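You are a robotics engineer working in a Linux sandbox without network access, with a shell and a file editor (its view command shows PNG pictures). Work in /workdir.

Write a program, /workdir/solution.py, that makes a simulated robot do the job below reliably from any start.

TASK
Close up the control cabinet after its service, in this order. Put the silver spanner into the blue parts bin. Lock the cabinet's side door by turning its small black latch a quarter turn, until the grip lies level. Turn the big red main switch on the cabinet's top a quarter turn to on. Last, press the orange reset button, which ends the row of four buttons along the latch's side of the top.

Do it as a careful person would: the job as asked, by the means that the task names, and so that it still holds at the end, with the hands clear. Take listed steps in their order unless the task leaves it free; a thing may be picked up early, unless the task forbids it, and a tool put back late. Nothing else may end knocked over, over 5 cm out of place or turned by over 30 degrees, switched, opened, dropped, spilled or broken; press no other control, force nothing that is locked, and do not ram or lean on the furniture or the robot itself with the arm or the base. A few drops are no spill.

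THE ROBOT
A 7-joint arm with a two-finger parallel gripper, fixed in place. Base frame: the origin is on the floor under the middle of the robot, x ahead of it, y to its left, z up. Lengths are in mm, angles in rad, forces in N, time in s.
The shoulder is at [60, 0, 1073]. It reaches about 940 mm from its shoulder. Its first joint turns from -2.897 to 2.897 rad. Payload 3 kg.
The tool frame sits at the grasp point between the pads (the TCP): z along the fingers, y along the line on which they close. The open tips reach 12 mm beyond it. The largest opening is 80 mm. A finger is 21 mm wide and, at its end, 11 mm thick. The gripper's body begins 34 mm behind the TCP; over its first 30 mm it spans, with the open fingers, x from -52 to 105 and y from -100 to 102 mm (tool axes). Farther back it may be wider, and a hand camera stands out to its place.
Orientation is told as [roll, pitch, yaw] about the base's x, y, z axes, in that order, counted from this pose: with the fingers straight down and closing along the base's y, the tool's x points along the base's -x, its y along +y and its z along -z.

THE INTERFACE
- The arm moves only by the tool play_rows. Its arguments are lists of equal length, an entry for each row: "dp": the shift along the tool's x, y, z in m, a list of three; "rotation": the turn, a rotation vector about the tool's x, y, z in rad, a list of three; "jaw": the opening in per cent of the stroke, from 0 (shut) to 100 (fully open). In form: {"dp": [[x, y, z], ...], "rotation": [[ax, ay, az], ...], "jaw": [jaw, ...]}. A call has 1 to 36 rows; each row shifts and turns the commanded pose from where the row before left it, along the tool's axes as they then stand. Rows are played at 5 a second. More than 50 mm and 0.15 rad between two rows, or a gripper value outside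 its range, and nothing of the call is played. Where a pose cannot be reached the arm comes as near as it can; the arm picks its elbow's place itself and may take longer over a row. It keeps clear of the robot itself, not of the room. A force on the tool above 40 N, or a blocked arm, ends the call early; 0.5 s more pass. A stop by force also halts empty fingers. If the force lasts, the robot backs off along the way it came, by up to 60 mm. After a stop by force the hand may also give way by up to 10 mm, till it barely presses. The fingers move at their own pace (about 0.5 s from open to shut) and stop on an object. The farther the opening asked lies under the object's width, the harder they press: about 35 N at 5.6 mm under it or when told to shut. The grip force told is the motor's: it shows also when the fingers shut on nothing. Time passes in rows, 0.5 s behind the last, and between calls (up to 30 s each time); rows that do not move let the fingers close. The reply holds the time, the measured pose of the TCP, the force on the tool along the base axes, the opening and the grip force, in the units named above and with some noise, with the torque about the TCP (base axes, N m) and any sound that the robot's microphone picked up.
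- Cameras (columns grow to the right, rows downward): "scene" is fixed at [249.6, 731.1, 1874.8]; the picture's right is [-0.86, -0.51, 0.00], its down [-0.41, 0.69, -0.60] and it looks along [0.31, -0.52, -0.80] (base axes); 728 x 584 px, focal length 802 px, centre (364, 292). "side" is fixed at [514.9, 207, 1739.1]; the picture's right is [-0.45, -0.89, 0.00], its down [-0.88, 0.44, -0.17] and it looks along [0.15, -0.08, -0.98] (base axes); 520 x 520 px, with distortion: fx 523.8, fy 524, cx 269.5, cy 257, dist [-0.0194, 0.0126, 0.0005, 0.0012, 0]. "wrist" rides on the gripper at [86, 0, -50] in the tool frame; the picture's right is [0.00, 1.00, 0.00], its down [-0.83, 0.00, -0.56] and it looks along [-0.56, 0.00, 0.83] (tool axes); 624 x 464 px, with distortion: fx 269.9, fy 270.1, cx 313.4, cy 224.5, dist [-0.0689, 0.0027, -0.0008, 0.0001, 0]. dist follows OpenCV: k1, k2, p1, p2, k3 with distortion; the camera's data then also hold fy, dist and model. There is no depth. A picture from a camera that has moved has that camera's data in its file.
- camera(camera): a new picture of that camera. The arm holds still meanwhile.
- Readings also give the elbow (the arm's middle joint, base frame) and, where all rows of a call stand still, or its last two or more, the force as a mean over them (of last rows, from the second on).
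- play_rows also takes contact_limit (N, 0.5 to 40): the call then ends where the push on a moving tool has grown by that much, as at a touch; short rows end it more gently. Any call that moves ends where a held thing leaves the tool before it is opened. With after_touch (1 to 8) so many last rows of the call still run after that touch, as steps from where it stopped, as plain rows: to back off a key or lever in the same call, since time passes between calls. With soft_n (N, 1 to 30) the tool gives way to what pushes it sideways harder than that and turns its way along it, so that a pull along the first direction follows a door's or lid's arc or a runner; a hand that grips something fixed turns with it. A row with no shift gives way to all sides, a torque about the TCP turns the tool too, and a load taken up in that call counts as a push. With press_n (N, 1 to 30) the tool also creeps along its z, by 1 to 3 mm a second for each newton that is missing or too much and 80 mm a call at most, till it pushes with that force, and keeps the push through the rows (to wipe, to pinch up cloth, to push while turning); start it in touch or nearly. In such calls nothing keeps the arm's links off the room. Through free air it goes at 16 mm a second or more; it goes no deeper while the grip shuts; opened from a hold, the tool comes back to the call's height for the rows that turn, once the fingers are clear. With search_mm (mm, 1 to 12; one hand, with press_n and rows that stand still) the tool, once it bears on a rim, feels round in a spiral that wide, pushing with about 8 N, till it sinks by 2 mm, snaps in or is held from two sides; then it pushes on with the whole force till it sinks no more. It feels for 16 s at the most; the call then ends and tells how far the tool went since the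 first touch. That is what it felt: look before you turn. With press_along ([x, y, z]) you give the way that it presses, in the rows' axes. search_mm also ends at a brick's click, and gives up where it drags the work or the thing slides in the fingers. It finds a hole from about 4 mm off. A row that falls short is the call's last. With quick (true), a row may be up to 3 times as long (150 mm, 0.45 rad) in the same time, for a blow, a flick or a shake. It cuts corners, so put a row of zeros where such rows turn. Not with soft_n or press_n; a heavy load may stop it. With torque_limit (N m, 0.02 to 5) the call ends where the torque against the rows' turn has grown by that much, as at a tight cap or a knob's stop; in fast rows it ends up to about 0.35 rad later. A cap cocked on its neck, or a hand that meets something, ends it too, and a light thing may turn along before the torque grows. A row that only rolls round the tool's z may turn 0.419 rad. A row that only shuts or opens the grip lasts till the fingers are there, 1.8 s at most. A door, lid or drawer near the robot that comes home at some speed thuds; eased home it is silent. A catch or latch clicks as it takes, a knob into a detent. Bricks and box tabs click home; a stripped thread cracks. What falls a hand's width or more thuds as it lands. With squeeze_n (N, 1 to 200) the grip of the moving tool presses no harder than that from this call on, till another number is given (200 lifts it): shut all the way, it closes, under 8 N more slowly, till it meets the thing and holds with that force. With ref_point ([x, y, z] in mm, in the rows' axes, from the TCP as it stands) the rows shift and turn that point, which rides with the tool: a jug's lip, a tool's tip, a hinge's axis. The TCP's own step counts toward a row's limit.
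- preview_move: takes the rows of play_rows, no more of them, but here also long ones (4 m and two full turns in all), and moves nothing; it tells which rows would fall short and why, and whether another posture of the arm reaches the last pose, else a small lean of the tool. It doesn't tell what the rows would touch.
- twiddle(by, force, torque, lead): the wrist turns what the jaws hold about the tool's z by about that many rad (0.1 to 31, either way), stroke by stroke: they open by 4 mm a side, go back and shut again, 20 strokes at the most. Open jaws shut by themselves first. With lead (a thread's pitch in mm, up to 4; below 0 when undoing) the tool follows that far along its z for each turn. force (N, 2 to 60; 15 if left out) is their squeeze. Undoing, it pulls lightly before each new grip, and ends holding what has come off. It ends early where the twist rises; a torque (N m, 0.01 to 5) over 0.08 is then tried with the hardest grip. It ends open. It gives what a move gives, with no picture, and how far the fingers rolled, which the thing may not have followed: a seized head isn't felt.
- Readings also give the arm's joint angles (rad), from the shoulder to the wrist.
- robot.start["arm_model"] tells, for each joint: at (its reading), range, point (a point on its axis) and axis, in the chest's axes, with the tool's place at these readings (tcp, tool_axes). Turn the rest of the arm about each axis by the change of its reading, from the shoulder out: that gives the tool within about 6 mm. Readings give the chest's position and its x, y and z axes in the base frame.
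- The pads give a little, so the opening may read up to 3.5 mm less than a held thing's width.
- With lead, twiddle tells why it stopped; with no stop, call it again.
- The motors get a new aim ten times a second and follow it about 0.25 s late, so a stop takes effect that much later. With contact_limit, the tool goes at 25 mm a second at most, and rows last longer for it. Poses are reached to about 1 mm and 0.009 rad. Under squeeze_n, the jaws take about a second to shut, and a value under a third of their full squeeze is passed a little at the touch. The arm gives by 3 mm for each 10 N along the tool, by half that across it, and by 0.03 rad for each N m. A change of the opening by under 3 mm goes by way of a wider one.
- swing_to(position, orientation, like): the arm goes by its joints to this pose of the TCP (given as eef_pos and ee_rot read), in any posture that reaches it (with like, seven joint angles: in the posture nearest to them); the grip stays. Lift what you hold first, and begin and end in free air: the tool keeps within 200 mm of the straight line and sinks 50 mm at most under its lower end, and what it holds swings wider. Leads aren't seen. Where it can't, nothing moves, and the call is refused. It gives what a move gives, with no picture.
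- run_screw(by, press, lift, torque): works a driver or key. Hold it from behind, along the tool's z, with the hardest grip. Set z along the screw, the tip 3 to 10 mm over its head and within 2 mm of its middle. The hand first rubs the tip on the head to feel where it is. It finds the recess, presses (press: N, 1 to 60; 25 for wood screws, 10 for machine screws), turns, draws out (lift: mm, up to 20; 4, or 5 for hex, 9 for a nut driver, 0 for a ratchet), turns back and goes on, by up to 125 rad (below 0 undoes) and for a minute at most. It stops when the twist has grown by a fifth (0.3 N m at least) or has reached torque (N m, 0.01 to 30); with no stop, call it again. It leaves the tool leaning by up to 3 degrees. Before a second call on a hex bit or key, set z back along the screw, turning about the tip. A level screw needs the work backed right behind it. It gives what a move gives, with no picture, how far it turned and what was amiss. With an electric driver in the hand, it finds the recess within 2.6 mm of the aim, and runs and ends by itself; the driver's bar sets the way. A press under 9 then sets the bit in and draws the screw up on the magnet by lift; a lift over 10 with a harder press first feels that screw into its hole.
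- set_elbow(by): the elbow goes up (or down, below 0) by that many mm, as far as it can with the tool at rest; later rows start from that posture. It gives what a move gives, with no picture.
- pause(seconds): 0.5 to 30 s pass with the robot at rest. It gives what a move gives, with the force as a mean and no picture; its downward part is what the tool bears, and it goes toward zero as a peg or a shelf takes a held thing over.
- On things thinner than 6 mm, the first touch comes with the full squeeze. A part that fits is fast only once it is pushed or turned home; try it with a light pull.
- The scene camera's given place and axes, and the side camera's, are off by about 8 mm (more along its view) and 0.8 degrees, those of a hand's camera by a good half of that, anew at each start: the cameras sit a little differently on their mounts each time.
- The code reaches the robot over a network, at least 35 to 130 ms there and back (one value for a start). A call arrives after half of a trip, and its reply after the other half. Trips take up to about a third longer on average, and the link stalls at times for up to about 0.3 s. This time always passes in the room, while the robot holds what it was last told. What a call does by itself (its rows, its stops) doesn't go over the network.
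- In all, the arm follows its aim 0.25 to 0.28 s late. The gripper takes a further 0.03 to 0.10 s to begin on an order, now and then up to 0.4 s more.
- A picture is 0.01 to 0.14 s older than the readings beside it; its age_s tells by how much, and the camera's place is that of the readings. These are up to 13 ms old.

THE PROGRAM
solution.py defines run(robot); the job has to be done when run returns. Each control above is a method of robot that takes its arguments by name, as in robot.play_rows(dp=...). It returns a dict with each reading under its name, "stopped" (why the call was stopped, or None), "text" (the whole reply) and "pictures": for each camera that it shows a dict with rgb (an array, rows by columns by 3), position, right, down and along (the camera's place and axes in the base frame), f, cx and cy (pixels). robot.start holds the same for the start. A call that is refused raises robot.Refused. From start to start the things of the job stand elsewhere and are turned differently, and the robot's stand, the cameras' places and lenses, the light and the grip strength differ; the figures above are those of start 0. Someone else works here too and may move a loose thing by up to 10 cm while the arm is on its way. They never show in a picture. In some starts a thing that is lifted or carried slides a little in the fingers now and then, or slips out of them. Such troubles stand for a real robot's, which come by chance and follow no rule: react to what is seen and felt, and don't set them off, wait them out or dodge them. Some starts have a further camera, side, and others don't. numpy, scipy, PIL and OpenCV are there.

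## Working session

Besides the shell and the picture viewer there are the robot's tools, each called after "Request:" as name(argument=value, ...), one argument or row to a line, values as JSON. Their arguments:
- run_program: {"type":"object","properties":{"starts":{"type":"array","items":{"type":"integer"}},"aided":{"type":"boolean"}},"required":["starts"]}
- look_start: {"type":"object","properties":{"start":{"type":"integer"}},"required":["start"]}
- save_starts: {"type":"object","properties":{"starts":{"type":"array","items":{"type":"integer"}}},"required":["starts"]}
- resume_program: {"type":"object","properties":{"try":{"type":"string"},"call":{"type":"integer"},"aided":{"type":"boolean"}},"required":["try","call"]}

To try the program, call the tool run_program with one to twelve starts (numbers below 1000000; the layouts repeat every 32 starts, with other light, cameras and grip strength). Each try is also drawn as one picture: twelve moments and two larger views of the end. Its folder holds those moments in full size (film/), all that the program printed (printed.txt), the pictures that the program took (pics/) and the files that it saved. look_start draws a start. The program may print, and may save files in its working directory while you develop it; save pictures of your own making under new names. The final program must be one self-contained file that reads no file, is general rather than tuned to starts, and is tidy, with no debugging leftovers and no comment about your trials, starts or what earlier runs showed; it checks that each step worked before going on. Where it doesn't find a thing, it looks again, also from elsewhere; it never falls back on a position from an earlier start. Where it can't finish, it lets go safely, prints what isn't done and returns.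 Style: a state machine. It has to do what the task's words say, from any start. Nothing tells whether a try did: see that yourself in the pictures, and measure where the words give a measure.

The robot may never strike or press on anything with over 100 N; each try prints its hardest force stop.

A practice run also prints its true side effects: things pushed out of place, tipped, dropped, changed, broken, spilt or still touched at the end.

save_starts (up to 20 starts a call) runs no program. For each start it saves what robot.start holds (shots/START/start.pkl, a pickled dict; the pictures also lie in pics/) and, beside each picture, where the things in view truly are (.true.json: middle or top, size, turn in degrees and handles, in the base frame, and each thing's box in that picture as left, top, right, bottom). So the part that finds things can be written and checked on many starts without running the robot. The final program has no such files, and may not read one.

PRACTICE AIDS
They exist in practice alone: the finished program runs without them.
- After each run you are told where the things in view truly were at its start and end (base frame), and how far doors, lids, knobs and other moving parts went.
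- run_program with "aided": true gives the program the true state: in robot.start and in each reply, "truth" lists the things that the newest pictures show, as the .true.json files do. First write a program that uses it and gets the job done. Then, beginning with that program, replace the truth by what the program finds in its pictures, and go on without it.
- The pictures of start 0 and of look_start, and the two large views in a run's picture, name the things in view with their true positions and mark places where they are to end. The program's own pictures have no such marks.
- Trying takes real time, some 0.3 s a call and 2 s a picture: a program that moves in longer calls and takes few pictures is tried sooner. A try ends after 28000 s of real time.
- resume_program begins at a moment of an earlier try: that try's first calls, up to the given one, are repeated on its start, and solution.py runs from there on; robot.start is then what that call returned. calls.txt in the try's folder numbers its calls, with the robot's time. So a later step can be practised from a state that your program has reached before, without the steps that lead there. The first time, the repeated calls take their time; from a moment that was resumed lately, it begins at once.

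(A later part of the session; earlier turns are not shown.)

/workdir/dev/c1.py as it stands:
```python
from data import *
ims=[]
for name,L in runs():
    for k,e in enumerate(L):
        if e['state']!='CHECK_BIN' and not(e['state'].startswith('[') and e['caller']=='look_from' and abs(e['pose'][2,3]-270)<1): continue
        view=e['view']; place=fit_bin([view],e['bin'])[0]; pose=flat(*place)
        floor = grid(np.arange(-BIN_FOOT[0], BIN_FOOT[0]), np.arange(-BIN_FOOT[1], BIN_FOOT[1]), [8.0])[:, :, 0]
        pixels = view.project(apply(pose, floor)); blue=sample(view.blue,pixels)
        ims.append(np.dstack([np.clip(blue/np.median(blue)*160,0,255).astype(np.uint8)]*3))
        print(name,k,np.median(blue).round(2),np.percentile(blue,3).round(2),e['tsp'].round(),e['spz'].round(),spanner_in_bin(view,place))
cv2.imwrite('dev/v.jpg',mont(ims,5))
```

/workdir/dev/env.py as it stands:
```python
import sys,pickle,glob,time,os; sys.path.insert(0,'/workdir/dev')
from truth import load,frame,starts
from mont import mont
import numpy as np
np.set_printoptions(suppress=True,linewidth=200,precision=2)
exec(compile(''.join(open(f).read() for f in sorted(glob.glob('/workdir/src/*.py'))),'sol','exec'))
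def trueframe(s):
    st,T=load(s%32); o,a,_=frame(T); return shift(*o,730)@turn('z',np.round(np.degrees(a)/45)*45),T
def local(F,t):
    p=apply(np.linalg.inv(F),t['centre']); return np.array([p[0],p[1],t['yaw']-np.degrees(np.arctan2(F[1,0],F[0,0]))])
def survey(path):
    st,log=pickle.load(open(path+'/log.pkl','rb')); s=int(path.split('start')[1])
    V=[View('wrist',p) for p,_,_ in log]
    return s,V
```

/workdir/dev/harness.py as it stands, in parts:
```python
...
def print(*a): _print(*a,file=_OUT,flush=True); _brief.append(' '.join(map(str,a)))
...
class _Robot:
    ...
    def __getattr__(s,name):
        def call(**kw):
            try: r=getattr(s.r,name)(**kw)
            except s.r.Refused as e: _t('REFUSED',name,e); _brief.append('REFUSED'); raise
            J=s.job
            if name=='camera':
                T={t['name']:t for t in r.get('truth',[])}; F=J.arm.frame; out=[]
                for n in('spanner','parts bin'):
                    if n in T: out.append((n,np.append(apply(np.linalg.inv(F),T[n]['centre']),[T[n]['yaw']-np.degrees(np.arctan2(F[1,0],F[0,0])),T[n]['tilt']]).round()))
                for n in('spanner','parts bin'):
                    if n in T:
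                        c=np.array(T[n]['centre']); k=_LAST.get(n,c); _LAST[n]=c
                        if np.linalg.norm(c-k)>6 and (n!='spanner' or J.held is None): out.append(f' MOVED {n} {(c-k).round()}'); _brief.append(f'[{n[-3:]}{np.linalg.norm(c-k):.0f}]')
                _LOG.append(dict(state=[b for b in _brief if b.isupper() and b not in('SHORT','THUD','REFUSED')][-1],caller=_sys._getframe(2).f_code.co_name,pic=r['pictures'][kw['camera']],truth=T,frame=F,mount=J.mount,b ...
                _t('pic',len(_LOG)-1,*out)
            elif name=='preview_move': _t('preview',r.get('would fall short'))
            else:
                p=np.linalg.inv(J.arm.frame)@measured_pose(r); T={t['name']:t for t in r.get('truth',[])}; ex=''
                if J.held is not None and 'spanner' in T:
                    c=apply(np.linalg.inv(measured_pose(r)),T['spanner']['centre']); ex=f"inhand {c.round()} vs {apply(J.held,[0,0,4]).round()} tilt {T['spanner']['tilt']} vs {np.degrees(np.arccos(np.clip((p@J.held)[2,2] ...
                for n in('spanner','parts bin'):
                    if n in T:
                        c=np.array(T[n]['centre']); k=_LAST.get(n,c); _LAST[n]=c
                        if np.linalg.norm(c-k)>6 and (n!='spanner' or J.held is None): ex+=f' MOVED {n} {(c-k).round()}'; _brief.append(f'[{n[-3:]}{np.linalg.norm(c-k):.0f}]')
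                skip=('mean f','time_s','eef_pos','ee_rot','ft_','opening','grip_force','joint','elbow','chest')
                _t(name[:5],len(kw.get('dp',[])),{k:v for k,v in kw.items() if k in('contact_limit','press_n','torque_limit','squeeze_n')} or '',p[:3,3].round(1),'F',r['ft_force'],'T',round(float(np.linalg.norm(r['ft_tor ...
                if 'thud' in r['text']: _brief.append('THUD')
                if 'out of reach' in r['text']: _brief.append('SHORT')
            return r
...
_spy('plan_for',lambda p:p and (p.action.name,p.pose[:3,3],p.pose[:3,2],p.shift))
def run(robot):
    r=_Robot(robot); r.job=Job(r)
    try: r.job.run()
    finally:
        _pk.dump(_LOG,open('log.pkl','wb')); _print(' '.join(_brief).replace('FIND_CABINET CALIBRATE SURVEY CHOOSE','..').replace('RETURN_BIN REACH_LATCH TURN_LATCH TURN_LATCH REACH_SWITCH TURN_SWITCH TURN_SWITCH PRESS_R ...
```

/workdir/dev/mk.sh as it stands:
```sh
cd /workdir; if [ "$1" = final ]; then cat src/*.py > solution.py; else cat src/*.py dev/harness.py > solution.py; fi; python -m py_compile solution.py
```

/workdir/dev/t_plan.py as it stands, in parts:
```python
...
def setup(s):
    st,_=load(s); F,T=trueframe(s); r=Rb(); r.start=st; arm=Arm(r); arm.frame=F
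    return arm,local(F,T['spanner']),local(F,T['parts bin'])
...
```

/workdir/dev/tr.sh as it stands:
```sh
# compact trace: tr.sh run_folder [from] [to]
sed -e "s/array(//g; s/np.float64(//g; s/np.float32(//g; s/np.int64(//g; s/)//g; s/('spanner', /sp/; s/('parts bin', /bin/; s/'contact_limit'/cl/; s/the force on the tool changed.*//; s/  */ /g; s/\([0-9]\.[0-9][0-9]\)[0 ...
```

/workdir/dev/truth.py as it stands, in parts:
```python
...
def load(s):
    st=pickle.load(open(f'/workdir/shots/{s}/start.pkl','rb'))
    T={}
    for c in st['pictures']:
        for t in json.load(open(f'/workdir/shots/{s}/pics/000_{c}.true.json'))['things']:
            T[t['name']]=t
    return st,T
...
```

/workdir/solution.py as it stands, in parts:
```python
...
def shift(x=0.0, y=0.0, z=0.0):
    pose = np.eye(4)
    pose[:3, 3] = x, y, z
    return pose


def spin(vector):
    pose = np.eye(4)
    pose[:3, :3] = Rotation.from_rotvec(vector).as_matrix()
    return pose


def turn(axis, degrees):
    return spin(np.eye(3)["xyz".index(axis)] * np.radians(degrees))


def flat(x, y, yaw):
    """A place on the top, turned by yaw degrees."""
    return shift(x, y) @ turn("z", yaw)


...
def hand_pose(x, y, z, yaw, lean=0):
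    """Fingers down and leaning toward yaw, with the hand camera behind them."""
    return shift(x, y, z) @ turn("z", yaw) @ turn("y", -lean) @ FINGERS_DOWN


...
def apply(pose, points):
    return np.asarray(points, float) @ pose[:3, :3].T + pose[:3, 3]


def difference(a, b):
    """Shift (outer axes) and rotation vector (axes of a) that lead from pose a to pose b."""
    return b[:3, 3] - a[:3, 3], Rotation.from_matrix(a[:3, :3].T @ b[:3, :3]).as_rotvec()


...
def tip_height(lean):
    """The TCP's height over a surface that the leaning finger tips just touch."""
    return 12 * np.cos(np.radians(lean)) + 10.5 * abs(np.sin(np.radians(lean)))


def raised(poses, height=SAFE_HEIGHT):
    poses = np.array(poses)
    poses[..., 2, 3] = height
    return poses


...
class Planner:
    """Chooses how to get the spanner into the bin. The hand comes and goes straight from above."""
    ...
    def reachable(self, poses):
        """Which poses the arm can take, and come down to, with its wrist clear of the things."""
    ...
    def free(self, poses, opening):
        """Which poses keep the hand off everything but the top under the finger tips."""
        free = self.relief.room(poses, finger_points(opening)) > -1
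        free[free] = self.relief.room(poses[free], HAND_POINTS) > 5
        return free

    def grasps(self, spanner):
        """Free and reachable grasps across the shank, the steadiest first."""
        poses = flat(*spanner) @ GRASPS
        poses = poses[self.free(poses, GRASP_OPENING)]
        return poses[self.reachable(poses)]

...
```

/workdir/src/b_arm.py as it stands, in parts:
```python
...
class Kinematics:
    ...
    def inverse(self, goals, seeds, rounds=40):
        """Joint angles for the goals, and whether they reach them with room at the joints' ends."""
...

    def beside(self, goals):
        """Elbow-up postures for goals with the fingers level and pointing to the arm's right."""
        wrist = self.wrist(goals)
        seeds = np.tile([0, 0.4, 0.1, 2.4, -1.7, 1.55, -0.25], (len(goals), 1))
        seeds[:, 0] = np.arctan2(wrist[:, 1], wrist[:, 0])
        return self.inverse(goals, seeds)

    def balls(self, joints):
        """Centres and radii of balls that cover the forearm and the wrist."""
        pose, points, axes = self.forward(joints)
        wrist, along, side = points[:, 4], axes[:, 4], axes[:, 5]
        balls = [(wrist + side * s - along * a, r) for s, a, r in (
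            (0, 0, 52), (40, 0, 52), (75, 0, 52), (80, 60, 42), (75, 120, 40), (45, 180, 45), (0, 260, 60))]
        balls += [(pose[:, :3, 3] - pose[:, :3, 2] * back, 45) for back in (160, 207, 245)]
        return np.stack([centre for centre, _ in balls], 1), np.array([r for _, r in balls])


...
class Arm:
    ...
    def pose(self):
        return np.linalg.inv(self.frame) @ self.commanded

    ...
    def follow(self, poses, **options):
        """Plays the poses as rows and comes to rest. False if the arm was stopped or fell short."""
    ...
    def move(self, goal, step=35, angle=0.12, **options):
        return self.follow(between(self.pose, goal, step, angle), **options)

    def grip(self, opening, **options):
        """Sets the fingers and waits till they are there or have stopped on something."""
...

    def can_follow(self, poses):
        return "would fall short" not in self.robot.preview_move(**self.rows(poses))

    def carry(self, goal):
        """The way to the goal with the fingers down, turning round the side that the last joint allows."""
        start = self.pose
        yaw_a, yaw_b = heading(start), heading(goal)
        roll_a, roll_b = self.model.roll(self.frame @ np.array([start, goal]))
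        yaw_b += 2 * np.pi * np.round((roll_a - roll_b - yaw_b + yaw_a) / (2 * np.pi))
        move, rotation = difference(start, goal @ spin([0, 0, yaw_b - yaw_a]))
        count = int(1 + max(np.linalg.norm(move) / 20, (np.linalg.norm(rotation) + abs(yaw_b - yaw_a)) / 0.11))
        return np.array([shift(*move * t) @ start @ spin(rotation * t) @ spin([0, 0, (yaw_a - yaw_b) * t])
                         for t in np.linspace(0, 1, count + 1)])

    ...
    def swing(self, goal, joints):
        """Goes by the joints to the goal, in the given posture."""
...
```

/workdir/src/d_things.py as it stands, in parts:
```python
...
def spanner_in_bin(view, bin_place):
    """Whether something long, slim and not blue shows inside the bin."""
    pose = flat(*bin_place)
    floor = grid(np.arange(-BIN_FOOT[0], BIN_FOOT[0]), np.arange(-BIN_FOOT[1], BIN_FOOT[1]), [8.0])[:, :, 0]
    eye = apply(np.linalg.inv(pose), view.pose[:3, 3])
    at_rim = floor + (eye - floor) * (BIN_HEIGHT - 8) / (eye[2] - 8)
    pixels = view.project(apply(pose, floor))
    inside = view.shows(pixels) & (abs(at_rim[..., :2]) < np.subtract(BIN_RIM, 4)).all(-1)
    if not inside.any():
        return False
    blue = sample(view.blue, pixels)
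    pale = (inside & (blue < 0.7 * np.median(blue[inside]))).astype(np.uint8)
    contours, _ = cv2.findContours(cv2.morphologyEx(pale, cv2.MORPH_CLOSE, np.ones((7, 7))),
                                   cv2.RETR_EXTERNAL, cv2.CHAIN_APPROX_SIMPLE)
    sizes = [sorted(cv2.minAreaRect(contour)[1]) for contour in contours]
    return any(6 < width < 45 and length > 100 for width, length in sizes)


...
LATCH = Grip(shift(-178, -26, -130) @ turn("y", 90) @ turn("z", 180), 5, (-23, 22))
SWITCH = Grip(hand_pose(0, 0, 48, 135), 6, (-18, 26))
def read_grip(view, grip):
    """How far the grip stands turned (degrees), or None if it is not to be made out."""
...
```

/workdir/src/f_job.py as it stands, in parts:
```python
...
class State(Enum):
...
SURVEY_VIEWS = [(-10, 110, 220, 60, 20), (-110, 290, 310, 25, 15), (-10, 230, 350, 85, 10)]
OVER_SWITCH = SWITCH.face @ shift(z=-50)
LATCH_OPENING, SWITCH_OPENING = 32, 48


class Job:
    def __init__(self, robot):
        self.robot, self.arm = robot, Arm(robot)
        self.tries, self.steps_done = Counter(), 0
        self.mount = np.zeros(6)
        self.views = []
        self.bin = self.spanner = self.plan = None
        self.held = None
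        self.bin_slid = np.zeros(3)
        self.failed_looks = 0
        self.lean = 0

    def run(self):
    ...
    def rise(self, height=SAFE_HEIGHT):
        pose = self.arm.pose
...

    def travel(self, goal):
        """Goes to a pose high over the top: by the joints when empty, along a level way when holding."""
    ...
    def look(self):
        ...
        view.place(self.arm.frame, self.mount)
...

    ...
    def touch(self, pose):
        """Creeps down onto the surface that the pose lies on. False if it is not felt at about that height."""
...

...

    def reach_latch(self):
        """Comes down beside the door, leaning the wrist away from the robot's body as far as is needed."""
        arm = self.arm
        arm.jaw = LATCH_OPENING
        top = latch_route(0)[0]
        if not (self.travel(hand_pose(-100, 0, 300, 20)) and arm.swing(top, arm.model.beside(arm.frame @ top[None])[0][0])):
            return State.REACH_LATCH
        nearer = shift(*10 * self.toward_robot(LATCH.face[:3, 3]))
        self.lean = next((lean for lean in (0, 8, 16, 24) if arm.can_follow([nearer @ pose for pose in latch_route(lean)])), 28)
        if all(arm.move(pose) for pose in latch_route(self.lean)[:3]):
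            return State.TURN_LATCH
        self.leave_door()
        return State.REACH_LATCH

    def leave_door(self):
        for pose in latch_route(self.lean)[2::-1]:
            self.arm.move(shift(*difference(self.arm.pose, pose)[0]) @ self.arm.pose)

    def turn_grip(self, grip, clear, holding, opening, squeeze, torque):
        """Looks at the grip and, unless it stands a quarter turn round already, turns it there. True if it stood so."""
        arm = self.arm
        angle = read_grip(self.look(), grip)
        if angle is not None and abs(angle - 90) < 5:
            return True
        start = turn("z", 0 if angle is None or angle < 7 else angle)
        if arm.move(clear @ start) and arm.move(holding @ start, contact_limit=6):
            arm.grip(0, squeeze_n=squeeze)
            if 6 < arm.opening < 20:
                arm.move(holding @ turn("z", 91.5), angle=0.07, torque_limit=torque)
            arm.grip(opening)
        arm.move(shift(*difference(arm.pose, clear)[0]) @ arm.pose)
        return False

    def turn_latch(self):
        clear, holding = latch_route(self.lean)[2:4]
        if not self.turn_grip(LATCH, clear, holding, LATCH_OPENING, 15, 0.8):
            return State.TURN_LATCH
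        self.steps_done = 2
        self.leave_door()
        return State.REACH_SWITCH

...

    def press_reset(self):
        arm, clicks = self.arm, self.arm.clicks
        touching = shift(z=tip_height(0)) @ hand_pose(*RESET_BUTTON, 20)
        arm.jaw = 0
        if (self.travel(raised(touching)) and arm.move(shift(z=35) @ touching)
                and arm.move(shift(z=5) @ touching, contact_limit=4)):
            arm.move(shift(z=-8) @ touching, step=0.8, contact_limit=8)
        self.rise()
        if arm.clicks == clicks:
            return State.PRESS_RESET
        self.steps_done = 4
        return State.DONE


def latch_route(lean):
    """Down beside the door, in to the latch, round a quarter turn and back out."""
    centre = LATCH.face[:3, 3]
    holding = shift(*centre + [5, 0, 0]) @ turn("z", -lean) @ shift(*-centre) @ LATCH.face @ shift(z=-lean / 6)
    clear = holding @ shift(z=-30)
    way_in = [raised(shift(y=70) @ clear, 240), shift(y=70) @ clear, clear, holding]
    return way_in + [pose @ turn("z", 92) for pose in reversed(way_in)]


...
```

```bash
cd /workdir; python - <<'E'
p='src/f_job.py'; s=open(p).read()
i=s.index("    def reach_latch(self):"); j=s.index("    def press_reset(self):")
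s=s[:i]+'''    def reach_latch(self):
        arm = self.arm
        arm.jaw = 0
        top = raised(BEFORE_LATCH, 240)
        if self.travel(hand_pose(-100, 0, 300, 20)) and arm.swing(top, arm.model.beside(arm.frame @ top)):
            if arm.move(BEFORE_LATCH):
                return State.TURN_LATCH
            arm.move(top)
        return State.REACH_LATCH

    def turn_latch(self):
        """Unless the grip is seen to lie level, walks its upper wing round with the tip of the shut fingers."""
        arm = self.arm
        angle = read_grip(self.look(), LATCH)
        if angle is not None and abs(angle - 90) < 5:
            self.steps_done = 2
            arm.move(raised(BEFORE_LATCH, 240))
            return State.REACH_SWITCH
        last = 92 + 2 * self.tries[State.TURN_LATCH]
        arc = [at_wing(angle) for angle in np.linspace(-25, last, 30)]
        if arm.move(shift(x=-28) @ arc[0]) and arm.move(arc[0], contact_limit=6):
            arm.follow(arc[1:], contact_limit=8)
            arm.move(shift(z=8) @ arm.pose)
        arm.move(shift(x=-28) @ arm.pose)
        arm.move(BEFORE_LATCH)
        return State.TURN_LATCH

    def reach_switch(self):
        self.arm.jaw = SWITCH_OPENING
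        arrived = self.travel(raised(OVER_SWITCH, 280)) and self.arm.move(OVER_SWITCH)
        return State.TURN_SWITCH if arrived else State.REACH_SWITCH

    def turn_switch(self):
        """Unless the handle is seen to stand at on, grips it and turns it there."""
        arm = self.arm
        angle = read_grip(self.look(), SWITCH)
        if angle is not None and abs(angle - 90) < 8:
            self.steps_done = 3
            return State.PRESS_RESET
        start, holding = turn("z", 0 if angle is None or angle < 8 else angle), SWITCH.face @ shift(z=8)
        if arm.move(OVER_SWITCH @ start) and arm.move(holding @ start, contact_limit=6):
            arm.grip(0, squeeze_n=200)
            if 9 < arm.opening < 20:
                arm.move(holding @ turn("z", 91), angle=0.07, torque_limit=1.2)
            arm.grip(SWITCH_OPENING)
        arm.move(raised(arm.pose, OVER_SWITCH[2, 3]))
        return State.TURN_SWITCH

'''+s[j:]
i=s.index("def latch_route(lean):"); j=s.index("def run(robot)")
s=s[:i]+s[j:]
s=s.replace('''OVER_SWITCH = SWITCH.face @ shift(z=-50)
LATCH_OPENING, SWITCH_OPENING = 32, 48
''','''

def at_wing(angle):
    """The hand with a corner of its shut fingers on the latch's upper wing, when that stands at this angle.

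    The wrist leans away from the robot's body, which on some stands is close to the door."""
    facing = turn("x", 10) @ turn("z", -35) @ LATCH.face @ turn("z", 90)
    facing[:3, 3] = apply(LATCH.face @ turn("z", angle), (17 + angle / 22, -LATCH.half_width, 7))
    return facing @ shift(-10.5, -11, -12)


BEFORE_LATCH = shift(-28, 10, 0) @ at_wing(-25)
OVER_SWITCH, SWITCH_OPENING = SWITCH.face @ shift(z=-50), 48
''').replace("        self.lean = 0\n","")
open(p,'w').write(s)

p='src/b_arm.py'; s=open(p).read()
i=s.index("    def beside(self, goals):"); j=s.index("    def balls(")
s=s[:i]+'''    def beside(self, goal):
        """An elbow-up posture for a goal with the fingers about level and pointing to the arm's right."""
        wrist = self.wrist(goal[None])[0]
        return self.inverse(goal[None], [[np.arctan2(wrist[1], wrist[0]), 0.4, 0.1, 2.2, -1.5, 1.6, 1.1]])[0][0]

'''+s[j:]
i=s.index("    def can_follow("); j=s.index("    def carry(")
s=s[:i]+s[j:]
open(p,'w').write(s)

p='src/d_things.py'; s=open(p).read()
s=s.replace("blue < 0.7 * np.median","blue < 0.55 * np.median").replace("6 < width < 45 and length > 100","6 < width < 60 and length > 80")
open(p,'w').write(s)
p='dev/harness.py'; s=open(p).read()
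s=s.replace("'open',r['opening'],","'open',r['opening'],*(['G',r['grip_force']] if r['grip_force']>3 else []),")
open(p,'w').write(s)
E
OMP_NUM_THREADS=1 python dev/c1.py | awk '{print $1,$2,$NF}' | tr '\n' ';'
cat > dev/x_grasp.py <<'E'

class Job(Job):
    def truth(s):
        T={t['name']:t for t in s.robot.camera(camera='scene')['truth']}
        if 'spanner' not in T: T={t['name']:t for t in s.robot.camera(camera='wrist')['truth']}
        t=T['spanner']; F=s.arm.frame
        return np.append(apply(np.linalg.inv(F),t['centre']),[t['yaw']-np.degrees(np.arctan2(F[1,0],F[0,0])),t['tilt']])
    def choose(s):
        arm=s.arm
        for along,lean in [(0,0),(24,0),(36,0),(-48,0),(-48,20),(-48,40),(-48,-40),(24,20),(24,-20),(24,40),(0,40),(-24,-30)]:
            for attempt in range(2):
                t=s.truth(); sp=t[[0,1,3]]; P=Planner(arm,s.bin,5); pose=None
                for yaw,sg in((0,1),(180,-1)):
                    c=flat(*sp)@hand_pose(along,0,tip_height(lean),yaw,lean*sg)
                    if P.free(c[None],30)[0] and P.reachable(c[None])[0]: pose=c
                if pose is None: print(f'|{along},{lean} no'); break
                arm.jaw=30
                if arm.pose[2,3]>100 or np.linalg.norm(difference(arm.pose,pose)[1])>1.2: s.travel(raised(pose))
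                arm.move(shift(z=60)@pose); arm.move(shift(z=7)@pose,contact_limit=5)
                if np.linalg.norm(s.truth()[:2]-sp[:2])>5: s.rise(); continue
                ok=s.touch(pose); arm.move(shift(z=0.8)@arm.pose); arm.grip(0,squeeze_n=200); g=arm.pose; o=arm.opening; fz=arm.reading['ft_force'][2]; G=arm.reading['grip_force']
                s.held=np.linalg.inv(g)@flat(*sp)
                arm.move(shift(z=50)@g,step=25); a=s.truth()
                for k in range(2): arm.move(shift(z=80)@g); arm.move(shift(z=50)@g)
                b=s.truth()
                print(f'|{along},{lean} o{o} G{G:.0f} fz{fz} dz{a[2]-50:.0f} tilt{a[4]:.0f}>{b[4]:.0f} o{arm.opening}')
                arm.move(shift(z=1)@g,contact_limit=5); s.held=None; arm.grip(30); arm.move(shift(z=60)@g); break
        s.rise()
        return State.REACH_LATCH
E
cat src/*.py dev/harness.py dev/x_grasp.py > solution.py; cd dev; OMP_NUM_THREADS=1 python - <<'E'
from t_plan import *
for s in range(32):
    arm,sp,b=setup(s); print(s,sp.round(),b.round(),len(Planner(arm,b,5).grasps(sp)),end=' | ')
E
```

```text
012_start0 22 True;012_start15 16 True;013_start12 12 True;013_start15 9 True;013_start24 22 True;013_start3 15 False;013_start3 23 False;013_start3 31 False;013_start3 40 True;013_start9 16 True;013_start9 19 True;013_start9 25 True;013_start9 31 True;0 [ 56. 221. 162.] [ 57. 356. -90.] 0 | 1 [ -61.  230. -179.] [  -6.  436. -177.] 12 | 2 [-33. 203. 210.] [ -1. 391.  77.] 75 | 3 [ -17.  199. -142.] [-32. 402.  66.] 68 | 4 [ 48. 196.   0.] [  5. 371.   6.] 0 | 5 [-44. 196.   0.] [-33. 371. -54.] 0 | 6 [  3. 165.   0.] [ 40. 351.  38.] 29 | 7 [ 30. 221.  -9.] [-21. 374.  79.] 0 | 8 [ 26. 196.   0.] [ -23.  371. -126.] 0 | 9 [  3. 162.   0.] [ 30. 268. -89.] 0 | 10 [ -1. 180.  36.] [ 57. 356.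 -90.] 37 | 11 [ 35. 192.  -5.] [ 43. 388. -98.] 100 | 12 [  3. 153.   0.] [ 43. 327. 136.] 0 | 13 [ 21. 192. 197.] [-15. 405.  -1.] 11 | 14 [  4. 132.   0.] [ 61. 304. -12.] 0 | 15 [ 48. 185.  51.] [  3. 386. -90.] 33 | 16 [-45. 186.  83.] [ -7. 443.  10.] 48 | 17 [-31. 196.  -0.] [-17. 401.  19.] 5 | 18 [  3. 159.   0.] [ 26. 368.  50.] 49 | 19 [  3. 136.   0.] [ 57. 302. 189.] 9 | 20 [  2. 139.   0.] [ 33. 337. 180.] 0 | 21 [-10. 173.  33.] [-52. 438.  12.] 89 | 22 [  3. 148.   0.] [-45. 388. -26.] 11 | 23 [-34. 177. 136.] [-16. 406. 182.] 55 | 24 [-66. 217.  17.] [  13.  380. -109.] 52 | 25 [ 34. 195.   0.] [ 33. 356. -90.] 0 | 26 [ 70. 211. 149.] [ 16. 369. -95.] 2 | 27 [  3. 181.  12.] [ -52.  381. -179.] 0 | 28 [  3. 146.   0.] [-15. 336. 172.] 0 | 29 [-21. 239.  -9.] [-28. 416.  15.] 0 | 30 [ 36. 196.   0.] [  25.  347. -113.] 0 | 31 [  30.  177. -176.] [ -21.  371. -129.] 0 | 
```

Request:
run_program(
  starts=[11,21],
  aided=true,
)

```text
start 11: the program ran to its end; ended at 272 s after 220 calls; force stops 0; side effects: none; picture: runs/014_start11/film.png
truly, at the start (base frame, mm): spanner middle [784.0, -68.0, 734.0], turned -50.0 degrees; parts bin middle [928.0, 65.0, 792.0], turned -143.0 degrees; cabinet latch middle [498.0, -90.0, 602.0], turned to 0.0 degrees (shut 0.0, open 90.0); main switch middle [623.0, -177.0, 753.0], turned to 0.0 degrees (shut 0.0, open 90.0); reset button middle [530.0, -137.0, 743.0], slid to -0.0 (shut 0.0, open 4.0)
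truly, at the end (base frame, mm): spanner middle [792.0, -64.0, 734.0], turned -44.0 degrees; parts bin middle [928.0, 65.0, 792.0], turned -143.0 degrees; cabinet latch middle [496.0, -92.0, 601.0], turned to 71.3 degrees (shut 0.0, open 90.0); main switch middle [623.0, -177.0, 753.0], turned to 0.0 degrees (shut 0.0, open 90.0); reset button middle [530.0, -137.0, 743.0], slid to -0.0 (shut 0.0, open 4.0); belt stop button middle [561.0, -106.0, 738.0], slid to -0.0 (shut 0.0, open 4.0); belt back button middle [597.0, -71.0, 738.0], slid to -0.0 (shut 0.0, open 4.0); belt start button middle [632.0, -35.0, 738.0], slid to -0.0 (shut 0.0, open 4.0); control pendant middle [529.0, -264.0, 602.0], turned -45.0 degrees; vacuum off button middle [696.0, -240.0, 738.0], slid to -0.0 (shut 0.0, open 4.0); lift down button middle [731.0, -205.0, 738.0], slid to -0.0 (shut 0.0, open 4.0); vacuum on button middle [665.0, -272.0, 743.0], slid to -0.0 (shut 0.0, open 4.0); control cabinet door middle [692.0, 93.0, 397.0], turned to -0.0 degrees (shut 0.0, open 110.0); lift up button middle [767.0, -170.0, 738.0], slid to -0.0 (shut 0.0, open 4.0); emergency stop middle [585.0, -381.0, 613.0], slid to 0.0 (shut 0.0, open 7.0); tied spare cable middle [551.0, -270.0, 317.0], turned -45.0 degrees
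truly, parts that move: cabinet latch turns from 0 (shut) to 90 (open) degrees: 0 at the start, 0 to 71.3 on the way, 71.3 at the end; main switch turns from 0 (shut) to 90 (open) degrees: 0 at the start, 0 to 0 on the way, 0 at the end; reset button slides from 0 (shut) to 4 (open) mm: -0 at the start, -0 to -0 on the way, -0 at the end; vacuum off button slides from 0 (shut) to 4 (open) mm: -0 at the start, -0 to -0 on the way, -0 at the end; lift down button slides from 0 (shut) to 4 (open) mm: -0 at the start, -0 to -0 on the way, -0 at the end; vacuum on button slides from 0 (shut) to 4 (open) mm: -0 at the start, -0 to -0 on the way, -0 at the end; belt stop button slides from 0 (shut) to 4 (open) mm: -0 at the start, -0 to -0 on the way, -0 at the end; belt back button slides from 0 (shut) to 4 (open) mm: -0 at the start, -0 to -0 on the way, -0 at the end
.. |0,0 o12.5 G35 fz0.0 dz4 tilt1>1 o12.5 |24,0 o13.4 G35 fz0.8 dz4 tilt1>1 o13.4 |36,0 o14.3 G35 fz0.3 dz4 tilt1>1 o14.3 |-48,0 o11.8 G35 fz0.9 dz5 tilt1>1 o11.8 |-48,20 o11.8 G34 fz0.3 dz3 tilt1>1 o11.8 |-48,40 o11.7 G36 fz0.2 dz4 tilt1>1 o11.7 |-48,-40 no |24,20 o13.2 G34 fz-0.4 dz4 tilt1>1 o13.2 |24,-20 no |24,40 o13.3 G36 fz0.6 dz4 tilt1>1 o13.3 |0,40 o13.1 G35 fz0.5 dz3 tilt2>2 o13.0 |-24,-30 no REACH_LATCH TURN_LATCH TURN_LATCH TURN_LATCH TURN_LATCH Stopped: TURN_LATCH keeps failing. Not done: put the spanner into the bin; lock the door; turn the main switch on; press the reset button.

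start 21: the program ran to its end; ended at 256 s after 203 calls; force stops 0; side effects: none; picture: runs/014_start21/film.png
truly, at the start (base frame, mm): spanner middle [657.0, 387.0, 734.0], turned 33.0 degrees; parts bin middle [615.0, 652.0, 792.0], turned 12.0 degrees; cabinet latch middle [516.0, 188.0, 602.0], turned to 0.0 degrees (shut 0.0, open 90.0); main switch middle [666.0, 215.0, 753.0], turned to 0.0 degrees (shut 0.0, open 90.0); reset button middle [572.0, 178.0, 743.0], slid to -0.0 (shut 0.0, open 4.0)
truly, at the end (base frame, mm): spanner middle [663.0, 401.0, 734.0], turned 42.0 degrees; parts bin middle [615.0, 652.0, 792.0], turned 12.0 degrees; cabinet latch middle [516.0, 186.0, 601.0], turned to 71.6 degrees (shut 0.0, open 90.0); main switch middle [666.0, 215.0, 753.0], turned to 0.0 degrees (shut 0.0, open 90.0); reset button middle [572.0, 178.0, 743.0], slid to -0.0 (shut 0.0, open 4.0); belt stop button middle [572.0, 222.0, 738.0], slid to -0.0 (shut 0.0, open 4.0); belt back button middle [572.0, 272.0, 738.0], slid to -0.0 (shut 0.0, open 4.0); belt start button middle [572.0, 322.0, 738.0], slid to -0.0 (shut 0.0, open 4.0); control pendant middle [661.0, 88.0, 602.0], turned 0.0 degrees; vacuum off button middle [762.0, 222.0, 738.0], slid to -0.0 (shut 0.0, open 4.0); lift down button middle [762.0, 272.0, 738.0], slid to -0.0 (shut 0.0, open 4.0); vacuum on button middle [762.0, 178.0, 743.0], slid to -0.0 (shut 0.0, open 4.0); control cabinet door middle [523.0, 455.0, 397.0], turned to -0.0 degrees (shut 0.0, open 110.0); lift up button middle [762.0, 322.0, 738.0], slid to -0.0 (shut 0.0, open 4.0); pendant power button middle [783.0, 66.0, 667.0], slid to -0.0 (shut 0.0, open 3.0); emergency stop middle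 [783.0, 44.0, 613.0], slid to 0.0 (shut 0.0, open 7.0)
truly, parts that move: cabinet latch turns from 0 (shut) to 90 (open) degrees: 0 at the start, 0 to 71.6 on the way, 71.6 at the end; main switch turns from 0 (shut) to 90 (open) degrees: 0 at the start, 0 to 0 on the way, 0 at the end; reset button slides from 0 (shut) to 4 (open) mm: -0 at the start, -0 to -0 on the way, -0 at the end; vacuum off button slides from 0 (shut) to 4 (open) mm: -0 at the start, -0 to -0 on the way, -0 at the end; vacuum on button slides from 0 (shut) to 4 (open) mm: -0 at the start, -0 to -0 on the way, -0 at the end; lift down button slides from 0 (shut) to 4 (open) mm: -0 at the start, -0 to -0 on the way, -0 at the end; belt stop button slides from 0 (shut) to 4 (open) mm: -0 at the start, -0 to -0 on the way, -0 at the end; belt back button slides from 0 (shut) to 4 (open) mm: -0 at the start, -0 to -0 on the way, -0 at the end
.. |0,0 o12.9 G31 fz-0.1 dz5 tilt1>1 o0.1 |24,0 o13.7 G31 fz-1.4 dz-46 tilt1>1 o0.0 |36,0 o15.0 G31 fz-0.3 dz2 tilt0>6 o14.4 |-48,0 o12.0 G31 fz0.0 dz4 tilt1>1 o12.0 |-48,20 o11.6 G31 fz0.1 dz3 tilt1>1 o11.6 |-48,40 no |-48,-40 no |24,20 o12.7 G31 fz0.7 dz4 tilt1>0 o12.7 |24,-20 no |24,40 o13.2 G31 fz0.2 dz3 tilt1>3 o12.9 |0,40 o12.3 G31 fz0.2 dz4 tilt1>1 o0.0 [ner9] |-24,-30 no REACH_LATCH TURN_LATCH TURN_LATCH TURN_LATCH TURN_LATCH Stopped: TURN_LATCH keeps failing. Not done: put the spanner into the bin; lock the door; turn the main switch on; press the reset button.
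```

```bash
cd /workdir; sh dev/tr.sh runs/014_start21 | sed 's/ q \[.*\] t / t /' | grep "inhand" | sed 's/F \[[^]]*\] T [0-9.]* //' | cut -c1-150| sed -n '1,22p'; echo; sh dev/tr.sh runs/014_start21 | sed -n '/^REACH_LATCH/,$p' | head -24; OMP_NUM_THREADS=1 python - <<'E'
import pickle; print(len(pickle.load(open('/workdir/runs/014_start21/log.pkl','rb'))))
E
```

```text
 play_ 3 [-10. 172.8 63.4] open 12.9 G 31.3 t 45.9 inhand [-0. -1. 8.] vs [-0. 0. 9.] tilt 1 vs 0
 play_ 2 [ -9.7 173.1 94. ] open 0.1 G 24.5 t 46.9 inhand [ 0. -8. 89.] vs [-0. 0. 9.] tilt 2 vs 0
 play_ 2 [ -9.1 174.2 92.3] open 0.1 G 23.9 t 48.9 inhand [-0. -7. 88.] vs [-0. 0. 9.] tilt 1 vs 0
 play_ 2 [ -9.1 174. 62.1] open 0.1 G 24.3 t 49.8 inhand [-0. -8. 58.] vs [-0. 0. 9.] tilt 1 vs 0
 play_ 3 [ 6.5 192.3 62.9] open 0.0 G 24.1 t 65.6 inhand [-15. -3. 59.] vs [-24. -0. 9.] tilt 0 vs 0
 play_ 2 [ 7. 192.7 62.1] open 0.0 G 23.8 t 67.6 inhand [-16. -3. 58.] vs [-24. -0. 9.] tilt 1 vs 0
 play_ 2 [ 7.3 192.6 93.1] open 0.0 G 24.2 t 68.5 inhand [-16. -3. 89.] vs [-24. -0. 9.] tilt 1 vs 0
 play_ 2 [ 7.6 192.8 62.7] open 0.0 G 24.2 t 69.5 inhand [-16. -3. 59.] vs [-24. -0. 9.] tilt 1 vs 0
 play_ 3 [ 23.4 205. 62.3] open 15.0 G 31.7 t 85.2 inhand [-37. -1. 10.] vs [-36. -0. 9.] tilt 0 vs 0
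 play_ 2 [ 23.2 204.4 93.4] open 15.0 G 30.9 t 86.2 inhand [-36. -2. 11.] vs [-36. -0. 9.] tilt 2 vs 0
 play_ 2 [ 24.4 205. 62.4] open 14.4 G 30.6 t 87.1 inhand [-36. -1. 14.] vs [-36. -0. 9.] tilt 6 vs 0
 play_ 2 [ 24.3 206.2 93.4] open 14.4 G 31.4 t 88.2 inhand [-36. -1. 14.] vs [-36. -0. 9.] tilt 6 vs 0
 play_ 2 [ 23.7 205.4 62.9] open 14.4 G 30.6 t 89.2 inhand [-35. -1. 15.] vs [-36. -0. 9.] tilt 6 vs 0
 play_ 3 {cl: 5} [ 24.3 206.3 13.9] open 14.4 G 30.2 t 92.0 inhand [-36. -1. 10.] vs [-36. -0. 9.] tilt 0 vs 0
 play_ 3 [-50.7 167.1 63. ] open 12.0 G 31.1 t 105.4 inhand [48. -1. 9.] vs [48. 1. 9.] tilt 1 vs 0
 play_ 2 [-49.6 167.1 92.9] open 12.0 G 30.7 t 106.5 inhand [47. -1. 9.] vs [48. 1. 9.] tilt 1 vs 0
 play_ 2 [-50.6 166.5 63.6] open 12.0 G 31.1 t 107.4 inhand [47. -1. 9.] vs [48. 1. 9.] tilt 1 vs 0
 play_ 2 [-49.9 167. 92.9] open 12.0 G 31.1 t 108.3 inhand [48. -1. 9.] vs [48. 1. 9.] tilt 1 vs 0
 play_ 2 [-49.7 166.5 62.5] open 12.0 G 31.1 t 109.3 inhand [47. -1. 8.] vs [48. 1. 9.] tilt 1 vs 0
 play_ 3 {cl: 5} [-50.3 166.6 12.9] open 12.0 G 30.8 t 112.1 inhand [48. -0. 9.] vs [48. 1. 9.] tilt 1 vs 0
 play_ 3 [-50.6 165.5 64.7] open 11.6 G 31.1 t 125.3 inhand [42. -1. 28.] vs [42. -1. 28.] tilt 1 vs 0
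 play_ 2 [-50.1 164.8 95.6] open 11.6 G 30.5 t 126.3 inhand [41. -1. 27.] vs [42. -1. 28.] tilt 1 vs 0

REACH_LATCH
 swing 0 [-100.1 0. 299.8] F [-0.3, 1.3, -0.3] T 0.04 open 29.8 q [ 0.5 0.1 -0.1 2.1 0. 1. 0. ] t 198.7 
 play_ 2 [-100.1 0.1 299.8] F [0.6, 0.6, 0.0] T 0.02 open 0.0 G 24.1 q [ 0.5 0.1 -0.1 2.1 0. 1. 0. ] t 199.9 
 swing 0 [-202.9 8.6 240.3] F [0.1, 0.2, -0.9] T 0.01 open 0.0 G 24.6 q [ 0.8 0.1 0.1 2.5 -1.6 1.5 1.2] t 202.8 
 play_ 2 [-202.7 8.4 240.3] F [-0.2, -0.5, 0.6] T 0.03 open 0.0 G 23.8 q [ 0.8 0.1 0.1 2.5 -1.6 1.5 1.2] t 203.7 
 play_ 11 [-203.6 8. -103.7] F [-0.6, -0.3, -0.5] T 0.05 open 0.0 G 24.4 q [ 0.9 1.2 0. 2. -1.6 1.5 1.7] t 206.5 
TURN_LATCH
 pic 42 sp[ -4., 187., 4., 42., 1.] bin[-51., 438., 62., 12., 0.]
 read_grip 0.0
 play_ 2 [-203.4 -1.7 -104.1] F [-0.4, -0.4, -0.2] T 0.03 open 0.0 G 24.4 q [ 0.9 1.2 0. 2. -1.6 1.5 1.7] t 207.8 
 play_ 2 {cl: 6} [-175.7 -1. -104.2] F [0.6, 0.3, -1.0] T 0.05 open 0.0 G 24.0 q [ 0.9 1.2 0. 1.9 -1.7 1.5 1.7] t 209.7 
 play_ 30 {cl: 8} [-175.2 -30.6 -105.8] F [-1.3, 0.5, 2.9] T 0.06 open 0.0 G 24.0 q [ 0.9 1.2 -0. 2. -1.7 1.4 1.7] t 215.8 ["stopped in row 28: 
 play_ 2 [-175.2 -31.8 -98.5] F [-0.1, -1.0, -0.7] T 0.04 open 0.0 G 24.2 q [ 0.9 1.2 -0. 2. -1.7 1.4 1.7] t 216.8 
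 play_ 2 [-203.6 -30.9 -97.5] F [0.6, -0.6, -1.3] T 0.04 open 0.0 G 24.5 q [ 0.9 1.1 0. 2. -1.7 1.5 1.8] t 217.7 
 play_ 3 [-202.2 7.5 -104.2] F [-0.1, -0.1, 0.8] T 0.03 open 0.0 G 24.4 q [ 0.9 1.2 0. 2. -1.6 1.5 1.7] t 218.9 
TURN_LATCH
 pic 43 sp[ -4., 187., 4., 42., 1.] bin[-51., 438., 62., 12., 0.]
 read_grip 69.0
 play_ 2 [-202. -2.4 -103.8] F [-0.5, -0.2, -0.6] T 0.01 open 0.0 G 24.0 q [ 0.9 1.2 0. 2. -1.6 1.5 1.7] t 220.1 
 play_ 2 {cl: 6} [-174.2 -1.8 -104.6] F [0.2, 0.0, 0.5] T 0.02 open 0.0 G 24.1 q [ 0.9 1.2 -0. 1.9 -1.7 1.5 1.7] t 222.0 
 play_ 30 {cl: 8} [-175.6 -31.2 -105.9] F [-0.7, 0.4, 3.2] T 0.03 open 0.0 G 24.0 q [ 0.9 1.2 -0. 2. -1.7 1.4 1.7] t 228.0 ["stopped in row 27: 
 play_ 2 [-175. -31.7 -98.2] F [-0.5, -0.5, 0.3] T 0.03 open 0.0 G 24.4 q [ 0.9 1.2 -0. 2. -1.7 1.4 1.7] t 228.9 
 play_ 2 [-203.1 -32.4 -98. ] F [0.8, -0.6, -0.1] T 0.04 open 0.0 G 24.1 q [ 0.9 1.1 -0. 2. -1.7 1.5 1.8] t 229.9 
 play_ 3 [-202. 8.2 -105.1] F [0.4, -0.7, -0.1] T 0.04 open 0.0 G 24.2 q [ 0.9 1.2 0. 1.9 -1.6 1.5 1.7] t 231.0 
46
```

```bash
cd /workdir; python - <<'E'
p='src/f_job.py'; s=open(p).read()
i=s.index("    def reach_latch(self):"); j=s.index("    def reach_switch(self):")
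s=s[:i]+'''    def reach_latch(self):
        arm = self.arm
        arm.jaw = LATCH_OPENING
        top = raised(BEFORE_LATCH, 240)
        if self.travel(hand_pose(-100, 0, 300, 20)) and arm.swing(top, arm.model.beside(arm.frame @ top)):
            if arm.move(BEFORE_LATCH):
                return State.TURN_LATCH
            arm.move(top)
        return State.REACH_LATCH

    def turn_latch(self):
        """Unless the grip is seen to lie level, walks its upper wing round with one finger and pinches it level."""
        arm = self.arm
        angle = read_grip(self.look(), LATCH)
        if angle is not None and abs(angle - 90) < 5:
            self.steps_done = 2
            arm.move(raised(BEFORE_LATCH, 240))
            return State.REACH_SWITCH
        arc = [at_wing(angle) for angle in range(-25, 71, 5)]
        if (arm.move(DOOR_GAP @ arc[0]) and arm.move(arc[0], contact_limit=6) and arm.follow(arc[1:], contact_limit=10)
                and arm.move(PINCHING_LATCH, contact_limit=6)):
            arm.grip(0, squeeze_n=15)
            arm.move(PINCHING_LATCH @ shift(z=5) @ spin(PINCHING_LATCH[0, :3] * 0.02) @ shift(z=-5), torque_limit=0.6)
            arm.grip(LATCH_OPENING)
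        arm.move(DOOR_GAP @ arm.pose)
        arm.move(BEFORE_LATCH)
        return State.TURN_LATCH

'''+s[j:]
i=s.index("def at_wing(angle):"); j=s.index("OVER_SWITCH, SW")
s=s[:i]+'''def at_door(point):
    """The TCP at that point, the fingers one over the other and the wrist leaning away from the robot's body."""
    pose = turn("z", -33) @ LATCH.face @ turn("z", 90)
    pose[:3, 3] = point
    return pose


def at_wing(angle):
    """The corner of the upper pad on the latch's upper wing, when that stands at this angle."""
    return at_door(apply(LATCH.face @ turn("z", angle), (16, -LATCH.half_width, 7))) @ shift(-10.5, LATCH_OPENING / 2, -12)


LATCH_OPENING, DOOR_GAP = 48, shift(x=-28)
BEFORE_LATCH = shift(y=10) @ DOOR_GAP @ at_wing(-25)
PINCHING_LATCH = at_door(apply(LATCH.face, (0, 0, 4)))
'''+s[j:]
s=s.replace("            arm.move(PINCHING_LATCH @ shift(z=5) @ spin(PINCHING_LATCH[0, :3] * 0.02) @ shift(z=-5), torque_limit=0.6)\n","")
open(p,'w').write(s)
p='dev/x_grasp.py'; s=open(p).read()
s=s.replace("arm.move(shift(z=0.8)@arm.pose);","arm.move(shift(z=-1)@arm.pose);").replace("(36,0),","(36,0),(0,0),(12,0),(-24,0),").replace("(-48,40),(-48,-40),","").replace("(24,-20),","").replace(",(-24,-30)","")
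open(p,'w').write(s)
E
cat src/*.py dev/harness.py dev/x_grasp.py > solution.py; cd dev; OMP_NUM_THREADS=1 python -c "
from env import *
print(at_wing(0).round(1),at_wing(70)[:3,3],PINCHING_LATCH[:3,3],BEFORE_LATCH[:3,3], apply(at_wing(0),[[10.5,-24,12],[-10.5,-24,12],[10.5,24,12]]), apply(PINCHING_LATCH,[[10.5,-5,12],[-10.5,-5,12]]))"
```

```text
[[  -0.5   -0.     0.8 -175.3]
 [  -0.8   -0.    -0.5   -5.7]
 [   0.    -1.     0.  -138. ]
 [   0.     0.     0.     1. ]] [-175.35  -23.98 -143.83] [-174.  -26. -130.] [-203.35   10.64 -141.61] [[-171.    -21.   -114.  ]
 [-159.56   -3.39 -114.  ]
 [-171.    -21.   -162.  ]] [[-169.65  -41.34 -125.  ]
 [-158.22  -23.73 -125.  ]]
```

Request:
run_program(
  starts=[21,53],
  aided=true,
)

```text
start 21: the program ran to its end; ended at 268 s after 207 calls; force stops 0; side effects: none; picture: runs/015_start21/film.png
truly, at the start (base frame, mm): spanner middle [657.0, 387.0, 734.0], turned 33.0 degrees; parts bin middle [615.0, 652.0, 792.0], turned 12.0 degrees; cabinet latch middle [516.0, 188.0, 602.0], turned to 0.0 degrees (shut 0.0, open 90.0); main switch middle [666.0, 215.0, 753.0], turned to 0.0 degrees (shut 0.0, open 90.0); reset button middle [572.0, 178.0, 743.0], slid to -0.0 (shut 0.0, open 4.0)
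truly, at the end (base frame, mm): spanner middle [646.0, 396.0, 734.0], turned 37.0 degrees; parts bin middle [615.0, 652.0, 792.0], turned 12.0 degrees; cabinet latch middle [516.0, 186.0, 600.0], turned to 90.0 degrees (shut 0.0, open 90.0); main switch middle [668.0, 215.0, 753.0], turned to 90.0 degrees (shut 0.0, open 90.0); reset button middle [572.0, 178.0, 743.0], slid to -0.0 (shut 0.0, open 4.0); belt stop button middle [572.0, 222.0, 738.0], slid to -0.0 (shut 0.0, open 4.0); belt back button middle [572.0, 272.0, 738.0], slid to -0.0 (shut 0.0, open 4.0); belt start button middle [572.0, 322.0, 738.0], slid to -0.0 (shut 0.0, open 4.0); vacuum on button middle [762.0, 178.0, 743.0], slid to -0.0 (shut 0.0, open 4.0); vacuum off button middle [762.0, 222.0, 738.0], slid to -0.0 (shut 0.0, open 4.0); lift down button middle [762.0, 272.0, 738.0], slid to -0.0 (shut 0.0, open 4.0); lift up button middle [762.0, 322.0, 738.0], slid to -0.0 (shut 0.0, open 4.0); control pendant middle [661.0, 88.0, 602.0], turned 0.0 degrees; pendant power button middle [783.0, 66.0, 667.0], slid to -0.0 (shut 0.0, open 3.0); emergency stop middle [783.0, 44.0, 613.0], slid to 0.0 (shut 0.0, open 7.0)
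truly, parts that move: cabinet latch turns from 0 (shut) to 90 (open) degrees: 0 at the start, 0 to 90 on the way, 90 at the end; main switch turns from 0 (shut) to 90 (open) degrees: 0 at the start, 0 to 90 on the way, 90 at the end; reset button slides from 0 (shut) to 4 (open) mm: -0 at the start, -0 to 2.7 on the way, -0 at the end; vacuum off button slides from 0 (shut) to 4 (open) mm: -0 at the start, -0 to -0 on the way, -0 at the end; vacuum on button slides from 0 (shut) to 4 (open) mm: -0 at the start, -0 to -0 on the way, -0 at the end; lift down button slides from 0 (shut) to 4 (open) mm: -0 at the start, -0 to -0 on the way, -0 at the end; belt stop button slides from 0 (shut) to 4 (open) mm: -0 at the start, -0 to -0 on the way, -0 at the end; belt back button slides from 0 (shut) to 4 (open) mm: -0 at the start, -0 to -0 on the way, -0 at the end
.. |0,0 o12.5 G31 fz4.3 dz2 tilt1>1 o12.5 |24,0 o13.6 G31 fz3.7 dz2 tilt1>1 o13.6 |36,0 o14.5 G31 fz3.7 dz2 tilt1>0 o14.5 |0,0 o12.4 G31 fz1.6 dz3 tilt1>1 o12.4 |12,0 o13.3 G31 fz2.2 dz2 tilt1>1 o13.3 |-24,0 o12.4 G31 fz5.9 dz-46 tilt1>1 o0.2 |-48,0 o12.2 G31 fz5.1 dz2 tilt1>1 o12.2 |-48,20 o11.8 G31 fz2.6 dz3 tilt1>1 o11.8 |24,20 no |24,40 no |0,40 no REACH_LATCH TURN_LATCH TURN_LATCH REACH_SWITCH TURN_SWITCH TURN_SWITCH PRESS_RESET The cabinet is closed up.

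start 53: the program ran to its end; ended at 160 s after 109 calls; force stops 0; side effects: none; picture: runs/015_start53/film.png
truly, at the start (base frame, mm): spanner middle [657.0, 387.0, 734.0], turned 33.0 degrees; parts bin middle [615.0, 652.0, 792.0], turned 12.0 degrees; cabinet latch middle [516.0, 188.0, 602.0], turned to 0.0 degrees (shut 0.0, open 90.0); main switch middle [666.0, 215.0, 753.0], turned to 0.0 degrees (shut 0.0, open 90.0); reset button middle [572.0, 178.0, 743.0], slid to -0.0 (shut 0.0, open 4.0); belt stop button middle [572.0, 222.0, 738.0], slid to -0.0 (shut 0.0, open 4.0); belt back button middle [572.0, 272.0, 738.0], slid to -0.0 (shut 0.0, open 4.0)
truly, at the end (base frame, mm): spanner middle [719.0, 454.0, 734.0], turned 35.0 degrees; parts bin middle [615.0, 652.0, 792.0], turned 12.0 degrees; cabinet latch middle [516.0, 186.0, 600.0], turned to 89.7 degrees (shut 0.0, open 90.0); main switch middle [668.0, 215.0, 753.0], turned to 90.0 degrees (shut 0.0, open 90.0); reset button middle [572.0, 178.0, 743.0], slid to -0.0 (shut 0.0, open 4.0); belt stop button middle [572.0, 222.0, 738.0], slid to -0.0 (shut 0.0, open 4.0); belt back button middle [572.0, 272.0, 738.0], slid to -0.0 (shut 0.0, open 4.0); belt start button middle [572.0, 322.0, 738.0], slid to -0.0 (shut 0.0, open 4.0); vacuum on button middle [762.0, 178.0, 743.0], slid to -0.0 (shut 0.0, open 4.0); vacuum off button middle [762.0, 222.0, 738.0], slid to -0.0 (shut 0.0, open 4.0); lift down button middle [762.0, 272.0, 738.0], slid to -0.0 (shut 0.0, open 4.0); lift up button middle [762.0, 322.0, 738.0], slid to -0.0 (shut 0.0, open 4.0); control pendant middle [661.0, 88.0, 602.0], turned 0.0 degrees; emergency stop middle [783.0, 44.0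, 613.0], slid to 0.0 (shut 0.0, open 7.0)
truly, parts that move: cabinet latch turns from 0 (shut) to 90 (open) degrees: 0 at the start, 0 to 89.7 on the way, 89.7 at the end; main switch turns from 0 (shut) to 90 (open) degrees: 0 at the start, 0 to 90 on the way, 90 at the end; reset button slides from 0 (shut) to 4 (open) mm: -0 at the start, -0 to 2.8 on the way, -0 at the end; belt stop button slides from 0 (shut) to 4 (open) mm: -0 at the start, -0 to -0 on the way, -0 at the end; belt back button slides from 0 (shut) to 4 (open) mm: -0 at the start, -0 to -0 on the way, -0 at the end; vacuum off button slides from 0 (shut) to 4 (open) mm: -0 at the start, -0 to -0 on the way, -0 at the end; vacuum on button slides from 0 (shut) to 4 (open) mm: -0 at the start, -0 to -0 on the way, -0 at the end; lift down button slides from 0 (shut) to 4 (open) mm: -0 at the start, -0 to -0 on the way, -0 at the end
.. [ner58] [ner33] |0,0 no |24,0 no |36,0 no |0,0 no |12,0 no |-24,0 no |-48,0 o11.9 G38 fz4.9 dz3 tilt1>1 o11.9 |-48,20 o11.8 G38 fz3.0 dz5 tilt1>1 o11.8 |24,20 no |24,40 no |0,40 no REACH_LATCH TURN_LATCH TURN_LATCH REACH_SWITCH TURN_SWITCH TURN_SWITCH PRESS_RESET The cabinet is closed up.
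```

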